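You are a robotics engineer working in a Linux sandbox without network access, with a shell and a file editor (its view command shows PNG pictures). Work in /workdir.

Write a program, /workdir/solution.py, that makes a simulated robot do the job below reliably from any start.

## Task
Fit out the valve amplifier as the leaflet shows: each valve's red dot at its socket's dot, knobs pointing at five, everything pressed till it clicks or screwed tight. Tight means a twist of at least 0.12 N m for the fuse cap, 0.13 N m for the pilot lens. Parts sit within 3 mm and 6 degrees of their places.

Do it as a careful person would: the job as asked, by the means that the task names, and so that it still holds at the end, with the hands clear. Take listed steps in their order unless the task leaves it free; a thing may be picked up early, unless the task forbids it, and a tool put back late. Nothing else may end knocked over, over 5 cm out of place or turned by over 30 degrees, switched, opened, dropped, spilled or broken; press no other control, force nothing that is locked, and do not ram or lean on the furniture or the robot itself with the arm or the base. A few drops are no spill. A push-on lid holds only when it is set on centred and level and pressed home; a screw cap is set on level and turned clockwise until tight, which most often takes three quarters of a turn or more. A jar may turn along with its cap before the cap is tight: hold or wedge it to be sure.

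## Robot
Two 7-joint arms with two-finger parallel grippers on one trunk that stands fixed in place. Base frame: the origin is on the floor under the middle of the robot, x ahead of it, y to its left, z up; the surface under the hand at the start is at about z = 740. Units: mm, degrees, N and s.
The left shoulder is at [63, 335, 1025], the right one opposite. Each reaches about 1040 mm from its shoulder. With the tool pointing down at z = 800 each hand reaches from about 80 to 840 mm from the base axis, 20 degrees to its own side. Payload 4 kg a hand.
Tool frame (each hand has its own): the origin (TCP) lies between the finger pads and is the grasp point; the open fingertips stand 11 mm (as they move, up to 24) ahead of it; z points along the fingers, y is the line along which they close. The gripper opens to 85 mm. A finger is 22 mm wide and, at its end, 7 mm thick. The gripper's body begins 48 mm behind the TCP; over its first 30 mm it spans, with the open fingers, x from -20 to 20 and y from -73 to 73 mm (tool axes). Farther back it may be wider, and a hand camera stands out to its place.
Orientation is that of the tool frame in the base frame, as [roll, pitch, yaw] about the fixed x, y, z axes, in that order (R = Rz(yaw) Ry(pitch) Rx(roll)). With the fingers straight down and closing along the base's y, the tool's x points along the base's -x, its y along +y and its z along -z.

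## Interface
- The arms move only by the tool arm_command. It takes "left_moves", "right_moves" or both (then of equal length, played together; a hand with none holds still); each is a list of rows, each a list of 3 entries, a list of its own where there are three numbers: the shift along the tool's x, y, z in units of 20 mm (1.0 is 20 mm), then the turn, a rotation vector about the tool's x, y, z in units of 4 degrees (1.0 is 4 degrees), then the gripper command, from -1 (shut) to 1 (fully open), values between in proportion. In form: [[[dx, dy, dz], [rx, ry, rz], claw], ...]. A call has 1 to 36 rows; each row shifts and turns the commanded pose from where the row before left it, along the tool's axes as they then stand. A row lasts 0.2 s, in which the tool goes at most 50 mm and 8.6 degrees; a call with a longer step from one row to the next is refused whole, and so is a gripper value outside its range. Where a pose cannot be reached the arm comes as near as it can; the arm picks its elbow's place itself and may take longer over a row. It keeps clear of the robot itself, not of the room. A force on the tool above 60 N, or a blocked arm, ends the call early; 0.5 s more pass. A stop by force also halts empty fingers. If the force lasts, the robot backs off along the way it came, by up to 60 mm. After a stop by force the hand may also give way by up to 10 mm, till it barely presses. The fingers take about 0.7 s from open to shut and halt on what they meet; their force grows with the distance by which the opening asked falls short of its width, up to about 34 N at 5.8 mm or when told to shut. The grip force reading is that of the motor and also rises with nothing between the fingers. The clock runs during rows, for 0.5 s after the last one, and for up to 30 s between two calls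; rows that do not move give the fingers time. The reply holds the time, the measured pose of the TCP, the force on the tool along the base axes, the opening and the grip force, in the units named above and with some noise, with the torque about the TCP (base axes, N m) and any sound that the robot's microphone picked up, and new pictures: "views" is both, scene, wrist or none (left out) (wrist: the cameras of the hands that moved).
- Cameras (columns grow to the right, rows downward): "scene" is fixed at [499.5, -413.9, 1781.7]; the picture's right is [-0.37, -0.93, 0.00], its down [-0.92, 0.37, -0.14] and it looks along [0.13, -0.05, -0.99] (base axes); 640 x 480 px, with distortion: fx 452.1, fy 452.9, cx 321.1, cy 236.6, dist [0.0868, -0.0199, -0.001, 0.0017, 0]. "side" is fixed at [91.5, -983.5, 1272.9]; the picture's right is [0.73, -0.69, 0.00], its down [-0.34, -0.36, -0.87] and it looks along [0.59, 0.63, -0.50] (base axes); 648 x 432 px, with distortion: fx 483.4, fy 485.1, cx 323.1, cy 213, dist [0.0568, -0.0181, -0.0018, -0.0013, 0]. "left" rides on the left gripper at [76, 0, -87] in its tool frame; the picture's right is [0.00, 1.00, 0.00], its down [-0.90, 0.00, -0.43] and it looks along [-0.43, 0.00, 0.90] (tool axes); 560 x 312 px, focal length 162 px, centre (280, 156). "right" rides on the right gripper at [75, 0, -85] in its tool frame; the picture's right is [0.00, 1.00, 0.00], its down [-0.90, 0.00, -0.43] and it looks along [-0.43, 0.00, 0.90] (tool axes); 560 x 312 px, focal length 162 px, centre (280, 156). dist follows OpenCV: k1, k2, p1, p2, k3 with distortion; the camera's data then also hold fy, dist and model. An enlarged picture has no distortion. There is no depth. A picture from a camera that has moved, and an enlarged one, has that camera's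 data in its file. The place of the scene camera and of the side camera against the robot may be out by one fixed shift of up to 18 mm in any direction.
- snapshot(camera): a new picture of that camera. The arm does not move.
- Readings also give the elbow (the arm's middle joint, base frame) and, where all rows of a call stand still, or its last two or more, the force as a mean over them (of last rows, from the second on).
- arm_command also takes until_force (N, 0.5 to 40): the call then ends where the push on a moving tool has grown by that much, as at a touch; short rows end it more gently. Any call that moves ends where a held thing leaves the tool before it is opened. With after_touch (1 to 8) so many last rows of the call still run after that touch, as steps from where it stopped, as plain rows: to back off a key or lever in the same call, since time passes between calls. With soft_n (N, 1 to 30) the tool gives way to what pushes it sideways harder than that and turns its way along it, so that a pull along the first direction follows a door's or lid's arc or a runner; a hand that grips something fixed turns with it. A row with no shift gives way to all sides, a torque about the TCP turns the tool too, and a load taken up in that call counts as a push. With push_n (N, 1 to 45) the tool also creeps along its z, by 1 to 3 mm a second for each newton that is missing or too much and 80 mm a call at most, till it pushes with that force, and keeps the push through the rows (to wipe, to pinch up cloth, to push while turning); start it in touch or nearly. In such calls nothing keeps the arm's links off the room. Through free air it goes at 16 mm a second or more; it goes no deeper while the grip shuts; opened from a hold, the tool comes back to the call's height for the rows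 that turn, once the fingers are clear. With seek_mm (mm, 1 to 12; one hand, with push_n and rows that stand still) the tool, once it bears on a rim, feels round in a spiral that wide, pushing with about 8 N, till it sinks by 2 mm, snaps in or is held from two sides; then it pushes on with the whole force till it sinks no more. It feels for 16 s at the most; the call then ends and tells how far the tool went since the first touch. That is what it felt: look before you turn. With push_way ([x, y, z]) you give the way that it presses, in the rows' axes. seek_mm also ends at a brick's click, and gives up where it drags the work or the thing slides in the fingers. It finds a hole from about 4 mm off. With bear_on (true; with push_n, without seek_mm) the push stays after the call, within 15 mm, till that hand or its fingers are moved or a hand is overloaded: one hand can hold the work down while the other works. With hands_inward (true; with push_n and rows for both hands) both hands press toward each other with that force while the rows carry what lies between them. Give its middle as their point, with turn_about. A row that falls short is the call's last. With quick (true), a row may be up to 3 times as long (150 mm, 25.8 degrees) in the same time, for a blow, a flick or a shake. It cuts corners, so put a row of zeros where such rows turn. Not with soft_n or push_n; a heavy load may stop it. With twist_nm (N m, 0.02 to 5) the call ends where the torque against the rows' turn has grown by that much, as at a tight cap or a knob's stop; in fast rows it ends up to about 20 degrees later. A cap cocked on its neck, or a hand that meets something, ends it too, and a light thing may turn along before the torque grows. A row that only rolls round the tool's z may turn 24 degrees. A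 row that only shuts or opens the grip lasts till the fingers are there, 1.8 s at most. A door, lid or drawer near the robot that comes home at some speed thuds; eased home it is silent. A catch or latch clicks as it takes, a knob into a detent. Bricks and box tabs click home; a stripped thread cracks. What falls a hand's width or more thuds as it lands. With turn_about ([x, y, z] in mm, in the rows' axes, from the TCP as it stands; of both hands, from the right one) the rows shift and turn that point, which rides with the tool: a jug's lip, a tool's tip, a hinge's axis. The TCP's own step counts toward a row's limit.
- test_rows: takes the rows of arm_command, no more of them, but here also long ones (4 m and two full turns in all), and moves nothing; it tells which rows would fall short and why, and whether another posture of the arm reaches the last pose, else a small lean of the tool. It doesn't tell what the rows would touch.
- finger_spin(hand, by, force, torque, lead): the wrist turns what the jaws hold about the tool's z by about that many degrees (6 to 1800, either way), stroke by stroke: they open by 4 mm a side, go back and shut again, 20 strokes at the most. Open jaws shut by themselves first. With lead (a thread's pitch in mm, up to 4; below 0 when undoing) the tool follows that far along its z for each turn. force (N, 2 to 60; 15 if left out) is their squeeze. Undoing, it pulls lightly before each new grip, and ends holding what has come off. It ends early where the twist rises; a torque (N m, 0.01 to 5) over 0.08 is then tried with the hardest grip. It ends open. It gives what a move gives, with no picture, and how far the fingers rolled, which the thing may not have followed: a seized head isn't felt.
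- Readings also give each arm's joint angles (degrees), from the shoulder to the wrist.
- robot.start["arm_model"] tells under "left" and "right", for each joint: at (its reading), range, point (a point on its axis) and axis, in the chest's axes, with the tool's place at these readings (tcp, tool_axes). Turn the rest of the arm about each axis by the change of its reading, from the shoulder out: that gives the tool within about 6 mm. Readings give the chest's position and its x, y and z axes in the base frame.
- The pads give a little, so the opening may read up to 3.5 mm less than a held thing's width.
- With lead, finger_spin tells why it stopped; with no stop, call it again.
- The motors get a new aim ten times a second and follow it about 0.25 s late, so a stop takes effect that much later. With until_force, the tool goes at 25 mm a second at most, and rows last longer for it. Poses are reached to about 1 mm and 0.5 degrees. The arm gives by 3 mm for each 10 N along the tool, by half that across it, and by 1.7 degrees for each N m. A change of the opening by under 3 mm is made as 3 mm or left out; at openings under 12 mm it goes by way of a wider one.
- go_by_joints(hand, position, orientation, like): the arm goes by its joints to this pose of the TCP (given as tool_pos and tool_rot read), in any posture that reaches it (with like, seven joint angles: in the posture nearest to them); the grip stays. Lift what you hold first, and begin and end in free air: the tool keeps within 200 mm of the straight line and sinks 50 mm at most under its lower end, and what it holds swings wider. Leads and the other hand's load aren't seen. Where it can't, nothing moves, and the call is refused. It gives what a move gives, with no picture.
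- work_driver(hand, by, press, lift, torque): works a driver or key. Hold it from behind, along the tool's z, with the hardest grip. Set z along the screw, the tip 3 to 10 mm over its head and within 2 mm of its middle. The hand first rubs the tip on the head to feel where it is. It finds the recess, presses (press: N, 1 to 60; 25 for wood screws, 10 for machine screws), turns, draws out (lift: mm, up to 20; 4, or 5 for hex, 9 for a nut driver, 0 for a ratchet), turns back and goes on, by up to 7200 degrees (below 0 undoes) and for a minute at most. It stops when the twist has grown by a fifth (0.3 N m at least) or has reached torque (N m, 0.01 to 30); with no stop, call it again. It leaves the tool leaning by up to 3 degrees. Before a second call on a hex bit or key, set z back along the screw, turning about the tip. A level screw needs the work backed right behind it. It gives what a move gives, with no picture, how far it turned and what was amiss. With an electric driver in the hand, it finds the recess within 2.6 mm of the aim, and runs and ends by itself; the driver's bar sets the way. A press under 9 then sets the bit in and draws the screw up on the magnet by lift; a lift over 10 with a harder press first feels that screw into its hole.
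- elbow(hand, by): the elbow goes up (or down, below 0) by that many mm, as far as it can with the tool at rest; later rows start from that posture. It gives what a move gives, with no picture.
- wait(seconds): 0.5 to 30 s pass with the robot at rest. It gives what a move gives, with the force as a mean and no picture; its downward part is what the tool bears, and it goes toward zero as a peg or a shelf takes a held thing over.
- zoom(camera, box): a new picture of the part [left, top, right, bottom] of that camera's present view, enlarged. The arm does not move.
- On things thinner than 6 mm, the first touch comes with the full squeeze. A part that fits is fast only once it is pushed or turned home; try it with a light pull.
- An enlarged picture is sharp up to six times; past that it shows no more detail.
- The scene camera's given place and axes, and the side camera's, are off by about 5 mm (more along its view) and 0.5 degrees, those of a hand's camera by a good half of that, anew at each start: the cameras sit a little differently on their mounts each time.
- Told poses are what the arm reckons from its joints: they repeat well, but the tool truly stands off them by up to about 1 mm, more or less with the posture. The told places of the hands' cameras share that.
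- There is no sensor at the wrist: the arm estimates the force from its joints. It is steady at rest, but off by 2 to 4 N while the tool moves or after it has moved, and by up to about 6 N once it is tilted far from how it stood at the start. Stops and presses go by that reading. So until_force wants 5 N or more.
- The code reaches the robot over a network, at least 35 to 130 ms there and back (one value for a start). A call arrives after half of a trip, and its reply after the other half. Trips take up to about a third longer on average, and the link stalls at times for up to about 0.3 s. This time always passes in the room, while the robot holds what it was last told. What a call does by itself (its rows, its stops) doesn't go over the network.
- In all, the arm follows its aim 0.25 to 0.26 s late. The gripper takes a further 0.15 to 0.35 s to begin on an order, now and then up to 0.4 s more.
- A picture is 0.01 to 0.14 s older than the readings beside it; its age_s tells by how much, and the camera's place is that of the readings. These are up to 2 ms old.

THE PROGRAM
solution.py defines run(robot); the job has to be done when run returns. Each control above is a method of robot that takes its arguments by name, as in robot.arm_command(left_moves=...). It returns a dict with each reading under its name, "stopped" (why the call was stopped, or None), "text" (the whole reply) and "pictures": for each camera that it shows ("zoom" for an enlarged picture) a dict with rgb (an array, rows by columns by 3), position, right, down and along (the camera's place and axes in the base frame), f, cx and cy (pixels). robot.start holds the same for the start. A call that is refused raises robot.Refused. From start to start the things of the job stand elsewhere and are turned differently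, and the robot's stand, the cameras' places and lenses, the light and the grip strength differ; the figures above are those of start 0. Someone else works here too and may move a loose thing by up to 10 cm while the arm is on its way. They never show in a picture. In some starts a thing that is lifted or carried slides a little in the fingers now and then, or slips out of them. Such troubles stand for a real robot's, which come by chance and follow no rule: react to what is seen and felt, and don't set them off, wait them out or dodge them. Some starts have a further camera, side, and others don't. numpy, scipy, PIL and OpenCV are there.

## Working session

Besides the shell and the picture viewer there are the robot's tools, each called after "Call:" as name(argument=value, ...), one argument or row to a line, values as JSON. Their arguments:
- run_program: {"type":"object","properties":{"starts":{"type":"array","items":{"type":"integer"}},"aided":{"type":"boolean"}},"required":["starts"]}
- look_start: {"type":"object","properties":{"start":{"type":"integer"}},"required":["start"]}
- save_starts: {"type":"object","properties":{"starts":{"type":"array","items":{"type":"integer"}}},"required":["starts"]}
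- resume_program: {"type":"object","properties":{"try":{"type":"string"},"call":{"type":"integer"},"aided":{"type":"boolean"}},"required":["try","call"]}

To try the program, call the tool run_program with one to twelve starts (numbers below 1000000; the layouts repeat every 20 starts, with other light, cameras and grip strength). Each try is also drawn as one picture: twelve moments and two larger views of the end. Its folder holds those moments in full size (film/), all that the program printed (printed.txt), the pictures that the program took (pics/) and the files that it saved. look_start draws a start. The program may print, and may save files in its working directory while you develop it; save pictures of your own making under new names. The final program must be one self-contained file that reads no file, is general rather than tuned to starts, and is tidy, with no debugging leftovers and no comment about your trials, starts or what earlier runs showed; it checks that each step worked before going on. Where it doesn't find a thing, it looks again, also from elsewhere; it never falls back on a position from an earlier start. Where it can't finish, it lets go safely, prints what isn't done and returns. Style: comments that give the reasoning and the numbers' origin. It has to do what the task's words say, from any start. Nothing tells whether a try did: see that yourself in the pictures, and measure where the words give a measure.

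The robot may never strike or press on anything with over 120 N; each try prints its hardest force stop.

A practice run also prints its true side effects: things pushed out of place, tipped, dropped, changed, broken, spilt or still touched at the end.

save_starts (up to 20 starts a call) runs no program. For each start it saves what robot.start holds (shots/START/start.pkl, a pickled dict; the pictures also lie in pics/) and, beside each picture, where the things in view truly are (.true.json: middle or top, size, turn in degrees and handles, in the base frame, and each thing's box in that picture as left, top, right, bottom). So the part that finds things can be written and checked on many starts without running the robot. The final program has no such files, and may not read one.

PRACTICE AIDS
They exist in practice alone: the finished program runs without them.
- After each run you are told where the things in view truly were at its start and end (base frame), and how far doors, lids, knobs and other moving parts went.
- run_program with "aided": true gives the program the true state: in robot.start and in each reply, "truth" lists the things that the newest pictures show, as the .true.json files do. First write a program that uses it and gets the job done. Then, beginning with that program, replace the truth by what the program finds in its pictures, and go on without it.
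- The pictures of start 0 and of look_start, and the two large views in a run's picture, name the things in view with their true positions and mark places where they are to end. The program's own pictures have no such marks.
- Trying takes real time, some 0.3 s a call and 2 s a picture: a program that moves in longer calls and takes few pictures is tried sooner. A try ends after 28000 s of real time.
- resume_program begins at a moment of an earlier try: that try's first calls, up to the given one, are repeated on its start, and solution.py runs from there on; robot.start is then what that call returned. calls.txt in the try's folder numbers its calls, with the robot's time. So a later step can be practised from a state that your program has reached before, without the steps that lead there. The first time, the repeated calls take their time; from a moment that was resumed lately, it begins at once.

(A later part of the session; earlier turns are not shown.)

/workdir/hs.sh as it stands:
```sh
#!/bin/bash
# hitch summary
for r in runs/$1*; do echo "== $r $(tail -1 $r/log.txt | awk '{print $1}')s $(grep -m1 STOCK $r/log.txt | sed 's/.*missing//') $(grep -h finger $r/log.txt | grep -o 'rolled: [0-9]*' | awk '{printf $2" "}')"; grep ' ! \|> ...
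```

Call:
run_program(
  starts=[328,329,330,331,332,334,337,338,340,344,355,356],
)

```text
start 328: the program ran to its end; ended at 2016 s after 824 calls; force stops 0; side effects: none; picture: runs/077_start328/film.png
truly, at the start (base frame, mm): pilot bulb middle [621.0, -684.0, 752.0], turned 72.0 degrees; guard rail middle [779.0, -192.0, 814.0], turned -7.0 degrees; guard rail middle [827.0, -199.0, 814.0], turned -7.0 degrees; rectifier valve middle [671.0, -72.0, 756.0], turned 90.0 degrees; power valve middle [668.0, -127.0, 756.0], turned 121.0 degrees; power valve middle [499.0, -121.0, 756.0], turned -82.0 degrees; preamp valve middle [705.0, -245.0, 782.0], turned -120.0 degrees; shield can middle [429.0, -299.0, 754.0], turned -86.0 degrees; preamp valve middle [644.0, -287.0, 750.0], turned 81.0 degrees; shield can middle [535.0, -343.0, 754.0], turned -120.0 degrees; preamp valve middle [540.0, -210.0, 750.0], turned 3.0 degrees; shield can middle [573.0, -635.0, 754.0], turned 142.0 degrees; pointer knob middle [530.0, -421.0, 750.0], turned 148.0 degrees; pointer knob middle [582.0, -508.0, 750.0], turned -127.0 degrees; pointer knob middle [515.0, -560.0, 750.0], turned -169.0 degrees; fuse cap middle [787.0, -865.0, 750.0], turned -83.0 degrees
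truly, at the end (base frame, mm): pilot bulb middle [678.0, -390.0, 806.0], turned 56.0 degrees; guard rail middle [741.0, -657.0, 844.0], turned -90.0 degrees; guard rail middle [740.0, -323.0, 844.0], turned -90.0 degrees; rectifier valve middle [795.0, -443.0, 838.0], turned -90.0 degrees; power valve middle [795.0, -494.0, 845.0], turned -90.0 degrees; power valve middle [795.0, -545.0, 845.0], turned -89.0 degrees; preamp valve middle [734.0, -470.0, 823.0], turned -91.0 degrees; shield can middle [734.0, -470.0, 826.0], turned 47.0 degrees; preamp valve middle [734.0, -574.0, 823.0], turned -90.0 degrees; shield can middle [734.0, -522.0, 826.0], turned 58.0 degrees; preamp valve middle [734.0, -522.0, 823.0], turned -90.0 degrees; shield can middle [734.0, -574.0, 826.0], turned -90.0 degrees; pointer knob middle [677.0, -590.0, 808.0], turned -90.0 degrees; pointer knob middle [677.0, -460.0, 808.0], turned -89.0 degrees; pointer knob middle [677.0, -525.0, 808.0], turned -89.0 degrees; fuse cap middle [728.0, -390.0, 807.0], turned -140.0 degrees

start 329: the program ran to its end; ended at 2026 s after 824 calls; force stops 0; side effects: none; picture: runs/077_start329/film.png
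truly, at the start (base frame, mm): pilot bulb middle [526.0, -681.0, 752.0], turned 94.0 degrees; guard rail middle [788.0, -200.0, 814.0], turned 3.0 degrees; guard rail middle [836.0, -197.0, 814.0], turned 3.0 degrees; rectifier valve middle [688.0, -116.0, 756.0], turned 58.0 degrees; power valve middle [645.0, -189.0, 798.0], turned -130.0 degrees; power valve middle [431.0, -231.0, 756.0], turned 131.0 degrees; preamp valve middle [717.0, -291.0, 750.0], turned -92.0 degrees; shield can middle [536.0, -462.0, 754.0], turned 17.0 degrees; preamp valve middle [652.0, -292.0, 750.0], turned -108.0 degrees; shield can middle [447.0, -457.0, 754.0], turned 82.0 degrees; preamp valve middle [527.0, -304.0, 750.0], turned -7.0 degrees; shield can middle [591.0, -392.0, 754.0], turned 43.0 degrees; pointer knob middle [481.0, -593.0, 750.0], turned -31.0 degrees; pointer knob middle [539.0, -609.0, 750.0], turned -177.0 degrees; pointer knob middle [555.0, -545.0, 750.0], turned 39.0 degrees; fuse cap middle [605.0, -468.0, 750.0], turned 105.0 degrees
truly, at the end (base frame, mm): pilot bulb middle [678.0, -390.0, 806.0], turned 125.0 degrees; guard rail middle [741.0, -658.0, 844.0], turned -90.0 degrees; guard rail middle [740.0, -323.0, 844.0], turned -90.0 degrees; rectifier valve middle [795.0, -443.0, 838.0], turned -90.0 degrees; power valve middle [795.0, -545.0, 845.0], turned -91.0 degrees; power valve middle [795.0, -494.0, 845.0], turned -90.0 degrees; preamp valve middle [734.0, -574.0, 823.0], turned -91.0 degrees; shield can middle [734.0, -522.0, 826.0], turned 73.0 degrees; preamp valve middle [734.0, -522.0, 823.0], turned -90.0 degrees; shield can middle [734.0, -470.0, 826.0], turned -80.0 degrees; preamp valve middle [734.0, -470.0, 823.0], turned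 -90.0 degrees; shield can middle [734.0, -574.0, 826.0], turned -42.0 degrees; pointer knob middle [677.0, -525.0, 808.0], turned -90.0 degrees; pointer knob middle [677.0, -460.0, 808.0], turned -90.0 degrees; pointer knob middle [677.0, -590.0, 808.0], turned -89.0 degrees; fuse cap middle [728.0, -390.0, 807.0], turned 125.0 degrees

start 330: the program ran to its end; ended at 1628 s after 691 calls; force stops 0; side effects: none; picture: runs/077_start330/film.png
truly, at the start (base frame, mm): pilot bulb middle [794.0, -810.0, 752.0], turned 144.0 degrees; guard rail middle [782.0, -196.0, 814.0], turned -6.0 degrees; guard rail middle [830.0, -201.0, 814.0], turned -6.0 degrees; rectifier valve middle [705.0, -189.0, 791.0], turned -65.0 degrees; power valve middle [667.0, -113.0, 756.0], turned 100.0 degrees; power valve middle [475.0, -199.0, 756.0], turned -22.0 degrees; preamp valve middle [705.0, -245.0, 782.0], turned -120.0 degrees; shield can middle [507.0, -299.0, 754.0], turned -144.0 degrees; preamp valve middle [645.0, -245.0, 782.0], turned -45.0 degrees; shield can middle [600.0, -320.0, 754.0], turned -45.0 degrees; preamp valve middle [471.0, -263.0, 750.0], turned -55.0 degrees; shield can middle [594.0, -394.0, 754.0], turned -2.0 degrees; pointer knob middle [478.0, -410.0, 750.0], turned 132.0 degrees; pointer knob middle [515.0, -483.0, 750.0], turned 156.0 degrees; pointer knob middle [429.0, -541.0, 750.0], turned -121.0 degrees; fuse cap middle [488.0, -582.0, 750.0], turned 157.0 degrees
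truly, at the end (base frame, mm): pilot bulb middle [678.0, -390.0, 806.0], turned -157.0 degrees; guard rail middle [741.0, -657.0, 844.0], turned -90.0 degrees; guard rail middle [740.0, -323.0, 844.0], turned -90.0 degrees; rectifier valve middle [795.0, -443.0, 838.0], turned -90.0 degrees; power valve middle [795.0, -494.0, 845.0], turned -89.0 degrees; power valve middle [795.0, -545.0, 845.0], turned -90.0 degrees; preamp valve middle [734.0, -522.0, 823.0], turned -90.0 degrees; shield can middle [734.0, -522.0, 826.0], turned -179.0 degrees; preamp valve middle [734.0, -470.0, 823.0], turned -90.0 degrees; shield can middle [734.0, -574.0, 826.0], turned 147.0 degrees; preamp valve middle [734.0, -574.0, 823.0], turned -89.0 degrees; shield can middle [734.0, -470.0, 826.0], turned -71.0 degrees; pointer knob middle [677.0, -590.0, 808.0], turned -90.0 degrees; pointer knob middle [677.0, -525.0, 808.0], turned -90.0 degrees; pointer knob middle [677.0, -460.0, 808.0], turned -90.0 degrees; fuse cap middle [728.0, -390.0, 807.0], turned -169.0 degrees

start 331: the program ran to its end; ended at 1670 s after 693 calls; force stops 0; side effects: none; picture: runs/077_start331/film.png
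truly, at the start (base frame, mm): pilot bulb middle [613.0, -609.0, 752.0], turned -99.0 degrees; guard rail middle [781.0, -177.0, 814.0], turned -13.0 degrees; guard rail middle [828.0, -187.0, 814.0], turned -13.0 degrees; rectifier valve middle [661.0, -170.0, 791.0], turned -76.0 degrees; power valve middle [603.0, -158.0, 798.0], turned -141.0 degrees; power valve middle [544.0, -146.0, 798.0], turned -41.0 degrees; preamp valve middle [705.0, -231.0, 750.0], turned -15.0 degrees; shield can middle [566.0, -322.0, 754.0], turned 131.0 degrees; preamp valve middle [592.0, -213.0, 782.0], turned -56.0 degrees; shield can middle [446.0, -594.0, 754.0], turned 109.0 degrees; preamp valve middle [494.0, -158.0, 750.0], turned -27.0 degrees; shield can middle [457.0, -346.0, 754.0], turned 155.0 degrees; pointer knob middle [450.0, -482.0, 750.0], turned 73.0 degrees; pointer knob middle [531.0, -592.0, 750.0], turned 44.0 degrees; pointer knob middle [577.0, -730.0, 750.0], turned -104.0 degrees; fuse cap middle [544.0, -493.0, 750.0], turned -61.0 degrees
truly, at the end (base frame, mm): pilot bulb middle [679.0, -390.0, 806.0], turned -83.0 degrees; guard rail middle [741.0, -657.0, 844.0], turned -90.0 degrees; guard rail middle [740.0, -323.0, 844.0], turned -90.0 degrees; rectifier valve middle [795.0, -443.0, 838.0], turned -90.0 degrees; power valve middle [795.0, -545.0, 845.0], turned -90.0 degrees; power valve middle [795.0, -494.0, 845.0], turned -90.0 degrees; preamp valve middle [734.0, -522.0, 823.0], turned -90.0 degrees; shield can middle [734.0, -470.0, 826.0], turned -77.0 degrees; preamp valve middle [734.0, -470.0, 823.0], turned -90.0 degrees; shield can middle [734.0, -574.0, 826.0], turned -90.0 degrees; preamp valve middle [734.0, -574.0,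 823.0], turned -90.0 degrees; shield can middle [734.0, -522.0, 826.0], turned -92.0 degrees; pointer knob middle [677.0, -525.0, 808.0], turned -90.0 degrees; pointer knob middle [677.0, -590.0, 808.0], turned -91.0 degrees; pointer knob middle [677.0, -460.0, 808.0], turned -90.0 degrees; fuse cap middle [728.0, -390.0, 807.0], turned -46.0 degrees

start 332: the program ran to its end; ended at 1751 s after 718 calls; force stops 0; side effects: none; picture: runs/077_start332/film.png
truly, at the start (base frame, mm): pilot bulb middle [451.0, -473.0, 752.0], turned 17.0 degrees; guard rail middle [756.0, -219.0, 814.0], turned 22.0 degrees; guard rail middle [800.0, -201.0, 814.0], turned 22.0 degrees; rectifier valve middle [641.0, -134.0, 759.0], turned 71.0 degrees; power valve middle [590.0, -184.0, 798.0], turned -146.0 degrees; power valve middle [533.0, -168.0, 798.0], turned -46.0 degrees; preamp valve middle [679.0, -249.0, 750.0], turned -20.0 degrees; shield can middle [578.0, -366.0, 754.0], turned -159.0 degrees; preamp valve middle [575.0, -238.0, 782.0], turned -61.0 degrees; shield can middle [512.0, -486.0, 754.0], turned 20.0 degrees; preamp valve middle [459.0, -211.0, 750.0], turned 142.0 degrees; shield can middle [496.0, -394.0, 754.0], turned -142.0 degrees; pointer knob middle [592.0, -520.0, 750.0], turned -127.0 degrees; pointer knob middle [572.0, -627.0, 750.0], turned 19.0 degrees; pointer knob middle [455.0, -617.0, 750.0], turned 155.0 degrees; fuse cap middle [844.0, -747.0, 750.0], turned -116.0 degrees
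truly, at the end (base frame, mm): pilot bulb middle [678.0, -391.0, 806.0], turned 33.0 degrees; guard rail middle [741.0, -657.0, 844.0], turned 90.0 degrees; guard rail middle [740.0, -323.0, 844.0], turned 90.0 degrees; rectifier valve middle [795.0, -443.0, 838.0], turned -90.0 degrees; power valve middle [795.0, -545.0, 845.0], turned -90.0 degrees; power valve middle [795.0, -494.0, 845.0], turned -92.0 degrees; preamp valve middle [734.0, -574.0, 823.0], turned -90.0 degrees; shield can middle [734.0, -574.0, 826.0], turned -44.0 degrees; preamp valve middle [734.0, -470.0, 823.0], turned -90.0 degrees; shield can middle [734.0, -470.0, 826.0], turned 61.0 degrees; preamp valve middle [734.0, -522.0, 823.0], turned -89.0 degrees; shield can middle [734.0, -522.0, 826.0], turned 61.0 degrees; pointer knob middle [677.0, -460.0, 808.0], turned -89.0 degrees; pointer knob middle [677.0, -590.0, 808.0], turned -89.0 degrees; pointer knob middle [677.0, -525.0, 808.0], turned -90.0 degrees; fuse cap middle [728.0, -390.0, 807.0], turned -12.0 degrees

start 334: the program ran to its end; ended at 1875 s after 808 calls; force stops 0; side effects: none; picture: runs/077_start334/film.png
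truly, at the start (base frame, mm): glass fuse middle [607.0, -703.0, 760.0], turned -89.0 degrees; pilot bulb middle [719.0, -804.0, 752.0], turned -178.0 degrees; guard rail middle [793.0, -168.0, 814.0], turned -7.0 degrees; guard rail middle [840.0, -174.0, 814.0], turned -7.0 degrees; rectifier valve middle [705.0, -189.0, 791.0], turned -65.0 degrees; power valve middle [661.0, -116.0, 756.0], turned -30.0 degrees; power valve middle [503.0, -183.0, 756.0], turned -36.0 degrees; preamp valve middle [705.0, -245.0, 782.0], turned -120.0 degrees; shield can middle [540.0, -306.0, 754.0], turned -47.0 degrees; preamp valve middle [645.0, -245.0, 782.0], turned -45.0 degrees; shield can middle [480.0, -377.0, 754.0], turned -9.0 degrees; preamp valve middle [597.0, -289.0, 750.0], turned -98.0 degrees; shield can middle [591.0, -426.0, 754.0], turned 75.0 degrees; pointer knob middle [602.0, -561.0, 750.0], turned -154.0 degrees; pointer knob middle [467.0, -564.0, 750.0], turned -32.0 degrees; pointer knob middle [575.0, -618.0, 750.0], turned -157.0 degrees
truly, at the end (base frame, mm): glass fuse middle [729.0, -390.0, 798.0], turned -60.0 degrees; pilot bulb middle [678.0, -390.0, 806.0], turned -148.0 degrees; guard rail middle [740.0, -657.0, 844.0], turned -90.0 degrees; guard rail middle [739.0, -323.0, 844.0], turned -90.0 degrees; rectifier valve middle [795.0, -443.0, 838.0], turned -90.0 degrees; power valve middle [795.0, -494.0, 845.0], turned -90.0 degrees; power valve middle [795.0, -545.0, 845.0], turned -89.0 degrees; preamp valve middle [734.0, -522.0, 823.0], turned -90.0 degrees; shield can middle [734.0, -522.0, 826.0], turned 0.0 degrees; preamp valve middle [734.0, -470.0, 823.0], turned -90.0 degrees; shield can middle [734.0, -470.0, 826.0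], turned -88.0 degrees; preamp valve middle [734.0, -574.0, 823.0], turned -91.0 degrees; shield can middle [734.0, -574.0, 826.0], turned 180.0 degrees; pointer knob middle [677.0, -525.0, 808.0], turned -89.0 degrees; pointer knob middle [677.0, -590.0, 808.0], turned -90.0 degrees; pointer knob middle [677.0, -460.0, 808.0], turned -90.0 degrees

start 337: the program ran to its end; ended at 1579 s after 649 calls; force stops 0; side effects: none; picture: runs/077_start337/film.png
truly, at the start (base frame, mm): pilot bulb middle [469.0, -666.0, 752.0], turned -127.0 degrees; guard rail middle [798.0, -203.0, 814.0], turned 14.0 degrees; guard rail middle [845.0, -192.0, 814.0], turned 14.0 degrees; rectifier valve middle [721.0, -141.0, 783.0], turned -121.0 degrees; power valve middle [646.0, -124.0, 756.0], turned -111.0 degrees; power valve middle [422.0, -264.0, 756.0], turned 7.0 degrees; preamp valve middle [712.0, -259.0, 782.0], turned -121.0 degrees; shield can middle [529.0, -469.0, 754.0], turned -23.0 degrees; preamp valve middle [652.0, -259.0, 782.0], turned -46.0 degrees; shield can middle [502.0, -394.0, 754.0], turned 21.0 degrees; preamp valve middle [592.0, -258.0, 782.0], turned -76.0 degrees; shield can middle [573.0, -345.0, 754.0], turned -83.0 degrees; pointer knob middle [561.0, -531.0, 750.0], turned 176.0 degrees; pointer knob middle [571.0, -599.0, 750.0], turned 100.0 degrees; pointer knob middle [462.0, -514.0, 750.0], turned 12.0 degrees; fuse cap middle [764.0, -752.0, 750.0], turned -25.0 degrees
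truly, at the end (base frame, mm): pilot bulb middle [678.0, -390.0, 806.0], turned -81.0 degrees; guard rail middle [740.0, -657.0, 844.0], turned 90.0 degrees; guard rail middle [741.0, -323.0, 844.0], turned 90.0 degrees; rectifier valve middle [795.0, -443.0, 838.0], turned -90.0 degrees; power valve middle [795.0, -494.0, 845.0], turned -88.0 degrees; power valve middle [795.0, -545.0, 845.0], turned -88.0 degrees; preamp valve middle [734.0, -574.0, 823.0], turned -90.0 degrees; shield can middle [734.0, -522.0, 826.0], turned 46.0 degrees; preamp valve middle [734.0, -470.0, 823.0], turned -90.0 degrees; shield can middle [734.0, -470.0, 826.0], turned 46.0 degrees; preamp valve middle [734.0, -522.0, 823.0], turned -89.0 degrees; shield can middle [734.0, -574.0, 826.0], turned -73.0 degrees; pointer knob middle [677.0, -460.0, 808.0], turned -91.0 degrees; pointer knob middle [677.0, -590.0, 808.0], turned -91.0 degrees; pointer knob middle [677.0, -525.0, 808.0], turned -90.0 degrees; fuse cap middle [728.0, -390.0, 807.0], turned -56.0 degrees

start 338: the program ran to its end; ended at 1979 s after 796 calls; force stops 0; side effects: none; picture: runs/077_start338/film.png
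truly, at the start (base frame, mm): pilot bulb middle [607.0, -469.0, 752.0], turned -131.0 degrees; guard rail middle [791.0, -210.0, 814.0], turned 0.0 degrees; guard rail middle [839.0, -210.0, 814.0], turned 0.0 degrees; rectifier valve middle [730.0, -139.0, 756.0], turned -99.0 degrees; power valve middle [636.0, -85.0, 756.0], turned -14.0 degrees; power valve middle [567.0, -109.0, 756.0], turned -33.0 degrees; preamp valve middle [705.0, -245.0, 782.0], turned -120.0 degrees; shield can middle [562.0, -411.0, 754.0], turned -18.0 degrees; preamp valve middle [645.0, -245.0, 782.0], turned -45.0 degrees; shield can middle [505.0, -526.0, 754.0], turned -99.0 degrees; preamp valve middle [497.0, -203.0, 750.0], turned 152.0 degrees; shield can middle [463.0, -416.0, 754.0], turned 39.0 degrees; pointer knob middle [560.0, -530.0, 750.0], turned 43.0 degrees; pointer knob middle [594.0, -587.0, 750.0], turned 100.0 degrees; pointer knob middle [573.0, -727.0, 750.0], turned -32.0 degrees; fuse cap middle [463.0, -585.0, 750.0], turned -97.0 degrees
truly, at the end (base frame, mm): pilot bulb middle [678.0, -390.0, 806.0], turned -116.0 degrees; guard rail middle [741.0, -657.0, 844.0], turned -90.0 degrees; guard rail middle [741.0, -323.0, 844.0], turned -90.0 degrees; rectifier valve middle [795.0, -443.0, 838.0], turned -90.0 degrees; power valve middle [795.0, -494.0, 845.0], turned -89.0 degrees; power valve middle [795.0, -545.0, 845.0], turned -90.0 degrees; preamp valve middle [734.0, -522.0, 823.0], turned -91.0 degrees; shield can middle [734.0, -574.0, 826.0], turned -44.0 degrees; preamp valve middle [734.0, -470.0, 823.0], turned -91.0 degrees; shield can middle [734.0, -522.0, 826.0], turned 15.0 degrees; preamp valve middle [734.0, -574.0, 823.0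], turned -90.0 degrees; shield can middle [734.0, -470.0, 826.0], turned -77.0 degrees; pointer knob middle [677.0, -590.0, 808.0], turned -91.0 degrees; pointer knob middle [677.0, -525.0, 808.0], turned -91.0 degrees; pointer knob middle [677.0, -460.0, 808.0], turned -89.0 degrees; fuse cap middle [728.0, -390.0, 807.0], turned -71.0 degrees

start 340: the program ran to its end; ended at 2466 s after 1019 calls; force stops 0; side effects: none; picture: runs/077_start340/film.png
truly, at the start (base frame, mm): glass fuse middle [659.0, -757.0, 760.0], turned -75.0 degrees; pilot bulb middle [451.0, -706.0, 752.0], turned -8.0 degrees; guard rail middle [805.0, -179.0, 814.0], turned 0.0 degrees; guard rail middle [853.0, -180.0, 814.0], turned 0.0 degrees; rectifier valve middle [717.0, -192.0, 791.0], turned -65.0 degrees; power valve middle [657.0, -192.0, 798.0], turned -130.0 degrees; power valve middle [488.0, -140.0, 756.0], turned 52.0 degrees; preamp valve middle [716.0, -248.0, 782.0], turned -120.0 degrees; shield can middle [535.0, -373.0, 754.0], turned -19.0 degrees; preamp valve middle [656.0, -248.0, 782.0], turned -45.0 degrees; shield can middle [504.0, -288.0, 754.0], turned 133.0 degrees; preamp valve middle [522.0, -233.0, 750.0], turned 163.0 degrees; shield can middle [559.0, -447.0, 754.0], turned 109.0 degrees; pointer knob middle [519.0, -527.0, 750.0], turned 77.0 degrees; pointer knob middle [586.0, -546.0, 750.0], turned 44.0 degrees; pointer knob middle [466.0, -533.0, 750.0], turned -35.0 degrees
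truly, at the end (base frame, mm): glass fuse middle [728.0, -390.0, 798.0], turned -44.0 degrees; pilot bulb middle [678.0, -391.0, 806.0], turned 38.0 degrees; guard rail middle [805.0, -179.0, 814.0], turned 0.0 degrees; guard rail middle [853.0, -180.0, 814.0], turned 0.0 degrees; rectifier valve middle [795.0, -443.0, 838.0], turned -91.0 degrees; power valve middle [795.0, -545.0, 845.0], turned -90.0 degrees; power valve middle [795.0, -494.0, 845.0], turned -89.0 degrees; preamp valve middle [734.0, -522.0, 823.0], turned -90.0 degrees; shield can middle [734.0, -470.0, 826.0], turned 34.0 degrees; preamp valve middle [734.0, -470.0, 823.0], turned -90.0 degrees; shield can middle [734.0, -522.0, 826.0], turned 59.0 degrees; preamp valve middle [734.0, -574.0, 823.0], turned -89.0 degrees; shield can middle [734.0, -574.0, 826.0], turned 61.0 degrees; pointer knob middle [520.0, -527.0, 750.0], turned 78.0 degrees; pointer knob middle [586.0, -546.0, 750.0], turned 44.0 degrees; pointer knob middle [466.0, -533.0, 750.0], turned -35.0 degrees
Stopped: no fuse cap could be found. Not fitted: fuse cap, knob, knob, knob, guard rail, guard rail.

start 344: the program ran to its end; ended at 2439 s after 957 calls; force stops 0; side effects: none; picture: runs/077_start344/film.png
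truly, at the start (base frame, mm): pilot bulb middle [425.0, -678.0, 752.0], turned 1.0 degrees; guard rail middle [805.0, -217.0, 814.0], turned -2.0 degrees; guard rail middle [853.0, -219.0, 814.0], turned -2.0 degrees; rectifier valve middle [657.0, -126.0, 756.0], turned 93.0 degrees; power valve middle [645.0, -189.0, 798.0], turned -130.0 degrees; power valve middle [383.0, -274.0, 756.0], turned -48.0 degrees; preamp valve middle [746.0, -220.0, 750.0], turned -178.0 degrees; shield can middle [582.0, -450.0, 754.0], turned -128.0 degrees; preamp valve middle [627.0, -293.0, 750.0], turned -98.0 degrees; shield can middle [479.0, -217.0, 754.0], turned -10.0 degrees; preamp valve middle [485.0, -271.0, 750.0], turned -112.0 degrees; shield can middle [569.0, -369.0, 754.0], turned -154.0 degrees; pointer knob middle [532.0, -572.0, 750.0], turned 67.0 degrees; pointer knob middle [562.0, -520.0, 750.0], turned -91.0 degrees; pointer knob middle [505.0, -680.0, 750.0], turned 29.0 degrees; fuse cap middle [473.0, -843.0, 750.0], turned -141.0 degrees
truly, at the end (base frame, mm): pilot bulb middle [678.0, -390.0, 806.0], turned 46.0 degrees; guard rail middle [741.0, -657.0, 844.0], turned -90.0 degrees; guard rail middle [740.0, -324.0, 844.0], turned -90.0 degrees; rectifier valve middle [795.0, -443.0, 838.0], turned -90.0 degrees; power valve middle [795.0, -494.0, 845.0], turned -90.0 degrees; power valve middle [795.0, -545.0, 845.0], turned -89.0 degrees; preamp valve middle [734.0, -574.0, 823.0], turned -89.0 degrees; shield can middle [734.0, -522.0, 826.0], turned -15.0 degrees; preamp valve middle [734.0, -522.0, 823.0], turned -89.0 degrees; shield can middle [734.0, -470.0, 826.0], turned 57.0 degrees; preamp valve middle [734.0, -470.0, 823.0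], turned -90.0 degrees; shield can middle [734.0, -574.0, 826.0], turned -43.0 degrees; pointer knob middle [677.0, -525.0, 808.0], turned -89.0 degrees; pointer knob middle [677.0, -590.0, 808.0], turned -88.0 degrees; pointer knob middle [677.0, -460.0, 808.0], turned -90.0 degrees; fuse cap middle [728.0, -390.0, 807.0], turned -96.0 degrees

start 355: the program ran to its end; ended at 1735 s after 731 calls; force stops 0; side effects: none; picture: runs/077_start355/film.png
truly, at the start (base frame, mm): glass fuse middle [686.0, -771.0, 760.0], turned -110.0 degrees; pilot bulb middle [564.0, -792.0, 752.0], turned 118.0 degrees; guard rail middle [796.0, -223.0, 814.0], turned 2.0 degrees; guard rail middle [844.0, -221.0, 814.0], turned 2.0 degrees; rectifier valve middle [722.0, -147.0, 791.0], turned -67.0 degrees; power valve middle [662.0, -145.0, 798.0], turned -132.0 degrees; power valve middle [476.0, -177.0, 756.0], turned 26.0 degrees; preamp valve middle [720.0, -203.0, 782.0], turned -122.0 degrees; shield can middle [428.0, -313.0, 754.0], turned -51.0 degrees; preamp valve middle [629.0, -295.0, 750.0], turned -78.0 degrees; shield can middle [478.0, -591.0, 754.0], turned -157.0 degrees; preamp valve middle [531.0, -336.0, 750.0], turned 108.0 degrees; shield can middle [592.0, -572.0, 754.0], turned -82.0 degrees; pointer knob middle [446.0, -465.0, 750.0], turned 128.0 degrees; pointer knob middle [554.0, -638.0, 750.0], turned -10.0 degrees; pointer knob middle [562.0, -726.0, 750.0], turned -153.0 degrees
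truly, at the end (base frame, mm): glass fuse middle [728.0, -390.0, 798.0], turned -80.0 degrees; pilot bulb middle [678.0, -390.0, 806.0], turned 164.0 degrees; guard rail middle [740.0, -657.0, 844.0], turned -90.0 degrees; guard rail middle [739.0, -324.0, 844.0], turned -90.0 degrees; rectifier valve middle [795.0, -443.0, 838.0], turned -89.0 degrees; power valve middle [795.0, -545.0, 845.0], turned -89.0 degrees; power valve middle [795.0, -494.0, 845.0], turned -90.0 degrees; preamp valve middle [734.0, -470.0, 823.0], turned -90.0 degrees; shield can middle [734.0, -470.0, 826.0], turned 59.0 degrees; preamp valve middle [734.0, -574.0, 823.0], turned -90.0 degrees; shield can middle [734.0, -522.0, 826.0], turned 58.0 degrees; preamp valve middle [734.0, -522.0, 823.0], turned -90.0 degrees; shield can middle [734.0, -574.0, 826.0], turned -92.0 degrees; pointer knob middle [677.0, -590.0, 808.0], turned -90.0 degrees; pointer knob middle [677.0, -525.0, 808.0], turned -90.0 degrees; pointer knob middle [677.0, -460.0, 808.0], turned -90.0 degrees

start 356: the program ran to its end; ended at 1826 s after 771 calls; force stops 0; side effects: none; picture: runs/077_start356/film.png
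truly, at the start (base frame, mm): pilot bulb middle [584.0, -857.0, 752.0], turned -58.0 degrees; guard rail middle [797.0, -176.0, 814.0], turned 2.0 degrees; guard rail middle [845.0, -174.0, 814.0], turned 2.0 degrees; rectifier valve middle [705.0, -189.0, 791.0], turned -65.0 degrees; power valve middle [656.0, -112.0, 756.0], turned 131.0 degrees; power valve middle [470.0, -144.0, 756.0], turned 40.0 degrees; preamp valve middle [704.0, -285.0, 750.0], turned 81.0 degrees; shield can middle [410.0, -389.0, 754.0], turned 170.0 degrees; preamp valve middle [645.0, -245.0, 782.0], turned -45.0 degrees; shield can middle [742.0, -125.0, 754.0], turned 128.0 degrees; preamp valve middle [541.0, -226.0, 750.0], turned 1.0 degrees; shield can middle [602.0, -322.0, 754.0], turned 52.0 degrees; pointer knob middle [493.0, -489.0, 750.0], turned 27.0 degrees; pointer knob middle [553.0, -509.0, 750.0], turned -119.0 degrees; pointer knob middle [480.0, -616.0, 750.0], turned 81.0 degrees; fuse cap middle [572.0, -440.0, 750.0], turned -9.0 degrees
truly, at the end (base frame, mm): pilot bulb middle [679.0, -390.0, 806.0], turned -13.0 degrees; guard rail middle [740.0, -657.0, 844.0], turned -90.0 degrees; guard rail middle [740.0, -323.0, 844.0], turned -90.0 degrees; rectifier valve middle [795.0, -443.0, 838.0], turned -89.0 degrees; power valve middle [795.0, -494.0, 845.0], turned -90.0 degrees; power valve middle [795.0, -545.0, 845.0], turned -89.0 degrees; preamp valve middle [734.0, -574.0, 823.0], turned -90.0 degrees; shield can middle [734.0, -574.0, 826.0], turned -76.0 degrees; preamp valve middle [734.0, -470.0, 823.0], turned -90.0 degrees; shield can middle [734.0, -470.0, 826.0], turned -73.0 degrees; preamp valve middle [734.0, -522.0, 823.0], turned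 -90.0 degrees; shield can middle [734.0, -522.0, 826.0], turned 75.0 degrees; pointer knob middle [677.0, -525.0, 808.0], turned -91.0 degrees; pointer knob middle [677.0, -460.0, 808.0], turned -90.0 degrees; pointer knob middle [677.0, -590.0, 808.0], turned -90.0 degrees; fuse cap middle [728.0, -390.0, 807.0], turned 13.0 degrees
```

```bash
cd /workdir; ./hs.sh 077 | tail -80; ls -d */ | head -50; ls runs 2>/dev/null | tail -20
```

```text
== runs/077_start328 1571s  {} 682 723 
344 > nudge preamp [645.4 -286.4 750.6] L169
== runs/077_start329 1697s  {} 682 733 
304 > nudge preamp [717.5 -290.6 751.1] L-177
333 > nudge preamp [597.5 -319. 751.1] L-27
351 > nudge preamp [595.9 -323.9 751.1] L-29
== runs/077_start330 1408s  {} 692 682 
376 ! grasp the shield can is no longer where it was
== runs/077_start331 1424s  {} 691 723 
286 > nudge preamp [493. -158.8 750.5] L60
== runs/077_start332 1486s  {} 692 682 
147 ! grasp the rectifier is no longer where it was
== runs/077_start334 1588s  {} 692 682 
210 ! grasp the power is no longer where it was
303 ! grasp the preamp is no longer where it was
310 > nudge preamp [597. -289.3 750.9] L-11
332 ! grasp the preamp is no longer where it was
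462 ! grasp the fingers did not shut to the width of the shield can
== runs/077_start337 1299s  {} 692 721 
== runs/077_start338 1721s  {} 692 682 
129 > nudge rectifier [729.1 -140.4 756.7] L-18
256 arm_co {} [599.3 -212.4 835. ] F [1.1 -0.3 -0.3] w 0.0 [stopped in row 7 (right hand):
256 ! put_down stopped in row 7 (right hand): the held thing left the tool; the commanded 
256 ! restage stopped in row 7 (right hand): the held thing left the tool; the commanded p
256 > recover stopped in row 7 (right hand): the held thing left the tool; the commanded p
== runs/077_start340 1819s  {} 682 
546 ! install the fuse cap is not in its place
1018 ! fit_part no fuse cap could be found
== runs/077_start344 1891s  {} 692 682 
184 ! install the power does not find its hole
195 ! put_down the power did not stay where it was put
372 > nudge preamp [626. -295.8 751.3] L-10
464 > nudge preamp [744.7 -219.5 751.3] L-91
737 arm_co {} [489.5 -687.3 830.9] F [0. -2.1 -0.3] w 0.0 [stopped in row 10 (right hand):
737 ! put_down stopped in row 10 (right hand): the held thing left the tool; the commanded
737 ! restage stopped in row 10 (right hand): the held thing left the tool; the commanded 
737 > recover stopped in row 10 (right hand): the held thing left the tool; the commanded 
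753 > nudge pilot lens [540.2 -534.5 749.9] L-75
847 ! grasp the knob is no longer where it was
== runs/077_start355 1416s  {} 682 682 
179 ! grasp the power is no longer where it was
== runs/077_start356 1485s  {} 682 680 
322 > nudge preamp [703.6 -284.9 750.1] L167
497 ! grasp the shield can is no longer where it was
dev/
exp/
pics/
runs/
shots/
src/
src_bak1/
src_bak2/
src_bak3/
src_bak4/
src_bak5/
src_bak6/
start0/
v/
076_start324
076_start325
076_start326
076_start333
076_start335
076_start336
076_start339
076_start341
077_start328
077_start329
077_start330
077_start331
077_start332
077_start334
077_start337
077_start338
077_start340
077_start344
077_start355
077_start356
```

```bash
cd /workdir; cat hs.sh sl.sh mk.sh; cat src/90_run.py; wc -l src/*
```

```text
#!/bin/bash
# hitch summary
for r in runs/$1*; do echo "== $r $(tail -1 $r/log.txt | awk '{print $1}')s $(grep -m1 STOCK $r/log.txt | sed 's/.*missing//') $(grep -h finger $r/log.txt | grep -o 'rolled: [0-9]*' | awk '{printf $2" "}')"; grep ' ! \|> nudge\|CRASH\|left the tool' $r/log.txt | grep -v '! \(restage\|install\|fit_part\) .*\(no longer\|met some\|did not shut\)' | sed "s/ valve//g; s/'//g; s/  */ /g; s/\[ /[/g; s/^ *[0-9]* //; s/ s[0-9].*//" | cut -c1-${W:-90} | head -${N:-14}; done
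sl () 
{ 
    awk -v a=$2 -v b=$3 '$2>=a && $2<=b' runs/$1/log.txt | grep -v '> exam\|> grasp\|> inspect\|> put_down' | sed "s/stopped in row [0-9]* (right hand): the force on the tool changed by as much as was asked[^']*/TOUCH/; s/stopped in row 10 (right hand): it sank[^']*/SANK/; s/the right tool went since the first touch:/went/; s/ valve//g; s/ s0.00//g; s/arm_co //; s/array//g; s/'//g; s/  */ /g; s/\[ /[/g; s/ \]/]/g; s/^ *[0-9]* //" | cut -c1-${W:-190}
}
sl "$@"
#!/bin/bash
# solution.py = src/*.py ; with arguments, exp/ARG.py are appended (dev hooks / experiments)
cd /workdir
python3 - "$@" <<'PY'
import glob,sys
parts=[open(f).read().strip('\n') for f in sorted(glob.glob('src/*.py'))]
text='\n\n\n'.join(parts)+'\n'
open('dev/prog.py','w').write(text)
for a in sys.argv[1:]: text+='\n\n'+open(f'exp/{a}.py').read()
open('solution.py','w').write(text)
import runpy; assert 'run' in runpy.run_path('solution.py') or print('no run') or 1
PY
def park_left_arm(robot):
    """The left hand starts over the bench; it goes up and out to its own side."""
    start = robot.start
    axes = Rotation.from_euler("xyz", start["left_tool_rot"], degrees=True).as_matrix()
    step = axes.T @ (vec(380, 480, 1080) - start["left_tool_pos"]) / 16
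    robot.arm_command(left_moves=[[(step / 20).tolist(), [0, 0, 0], 1]] * 16, views="none")


def run(robot):
    fitter, left = Fitter(robot), list(STEPS)
    try:
        park_left_arm(robot)
        fitter.survey()
        while left:
            fitter.fit_part(fitter.home_of(*left[0]))
            left.pop(0)
    except (Trouble, robot.Refused) as trouble:
        print(f"Stopped: {trouble}. Not fitted: {', '.join(shape.name for shape, _ in left)}.")
    fitter.retire()
    16 src/00_head.py
    65 src/10_base.py
   163 src/20_shapes.py
    60 src/25_parts.py
   209 src/30_pictures.py
   323 src/40_bench.py
    52 src/45_relief.py
   176 src/50_arm.py
   176 src/55_holds.py
   355 src/60_looking.py
   236 src/70_moving.py
   332 src/80_fitting.py
    19 src/90_run.py
  2182 total
```

```bash
cd /workdir; ./sl.sh 077_start340 505 575; ls runs/077_start340 | head -80 | tr '\n' ' '
```

```text
508 < examine pilot lens [420.5 -575.4 753.9] yaw75.0 s1.06
508 > install pilot lens [420.5 -575.4 753.9] yaw75.0 s1.06 ([0. 0. 35.5], A[-105. 0. 0.], 19, 39.00) pilot lens [677.7 -391.1 810.4] yaw-0.0
513 {until_force: 8} [420.6 -576. 774.5] F [0.2 0.8 0.8] w 39.6 []
516 {until_force: 8} [677.8 -390.6 857.2] F [0.4 1.9 0.] w 18.8 []
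517 {until_force: 6.0} [677.7 -390.6 838.3] F [0.4 1. -0.1] w 18.8 [TOUCH]
518 {push_n: 8, seek_mm: 2} [678.7 -390.4 833.5] F [1.9 1.8 5.8] w 18.3 [went [1.0, 0.1, -4.8]]
524 < inspect pilot lens [678.2 -391. 810.4] yaw-0.0
528 {until_force: 8} [678. -391.1 837.3] F [1.5 1.2 1.5] w 39.2 []
529 finger {hand: right, by: 1260, force: 15, torque: 0.2, lead: 1} [677.1 -390.9 836.3] F [1.5 1. -1.4] w 28.8 [fingers rolled: 682.0, strokes: 6, stopped: the twist at the wrist rose to th
532 < inspect pilot lens [677.8 -391. 810.4] yaw-0.0
532 < install True
532 > fit_part fuse cap [727.7 -391.1 806.4] yaw-0.0
532 > install fuse cap [521.7 -744.7 749.7] yaw0.0 s1.66 ([0. 0. 34.], A[-45. 0. 0.], 19.50, 39.50) fuse cap [727.7 -391.1 806.4] yaw-0.0
537 {until_force: 8} [520.5 -744.3 773.5] F [-0.2 1.1 -0.2] w 39.6 []
540 {until_force: 8} [726.1 -390.5 852.7] F [1.8 1.8 0.9] w 19.6 []
541 {until_force: 6.0} [726.5 -390.4 834.] F [1.7 0.4 -0.7] w 19.6 [TOUCH]
546 ! install the fuse cap is not in its place
546 > recover the fuse cap is not in its place
546 > look_again (fuse cap [727.7 -391.1 806.4] yaw-0.0)
548 STOCK missing {fuse cap: 1}
553 elbow {hand: right, by: 300} [586.4 -387.9 860.2] F [0.5 -2.4 0.1] w 85.3 [right hand out of reach, approached as far as the arm can: row 1]
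555 elbow {hand: right, by: 300} [577.1 -387.5 854.9] F [0.4 -2.2 -1.3] w 85.3 [right hand out of reach, approached as far as the arm can: row 1]
557 > untwist
559 go_by_ {hand: right, position: [510.0, -480.1, 1124.7], orientation: [180.0, -9.99999999999999, -20.000000000000004]} [509.9 -480.3 1124.8] F [-0.1 0.1 0.5] w 85.3 []
570 elbow {hand: right, by: 300} [656. -248.2 830.] F [0.3 -0.8 -0.1] w 85.3 [right hand out of reach, approached as far as the arm can: row 1]
calls.txt ck_128.pkl ck_146.pkl ck_162.pkl ck_215.pkl ck_231.pkl ck_248.pkl ck_295.pkl ck_345.pkl ck_395.pkl ck_445.pkl ck_466.pkl ck_482.pkl ck_532.pkl ck_548.pkl ck_622.pkl ck_684.pkl ck_750.pkl ck_819.pkl ck_901.pkl ck_973.pkl elbow.txt film film.png log.txt pics printed.txt solution.py 
```

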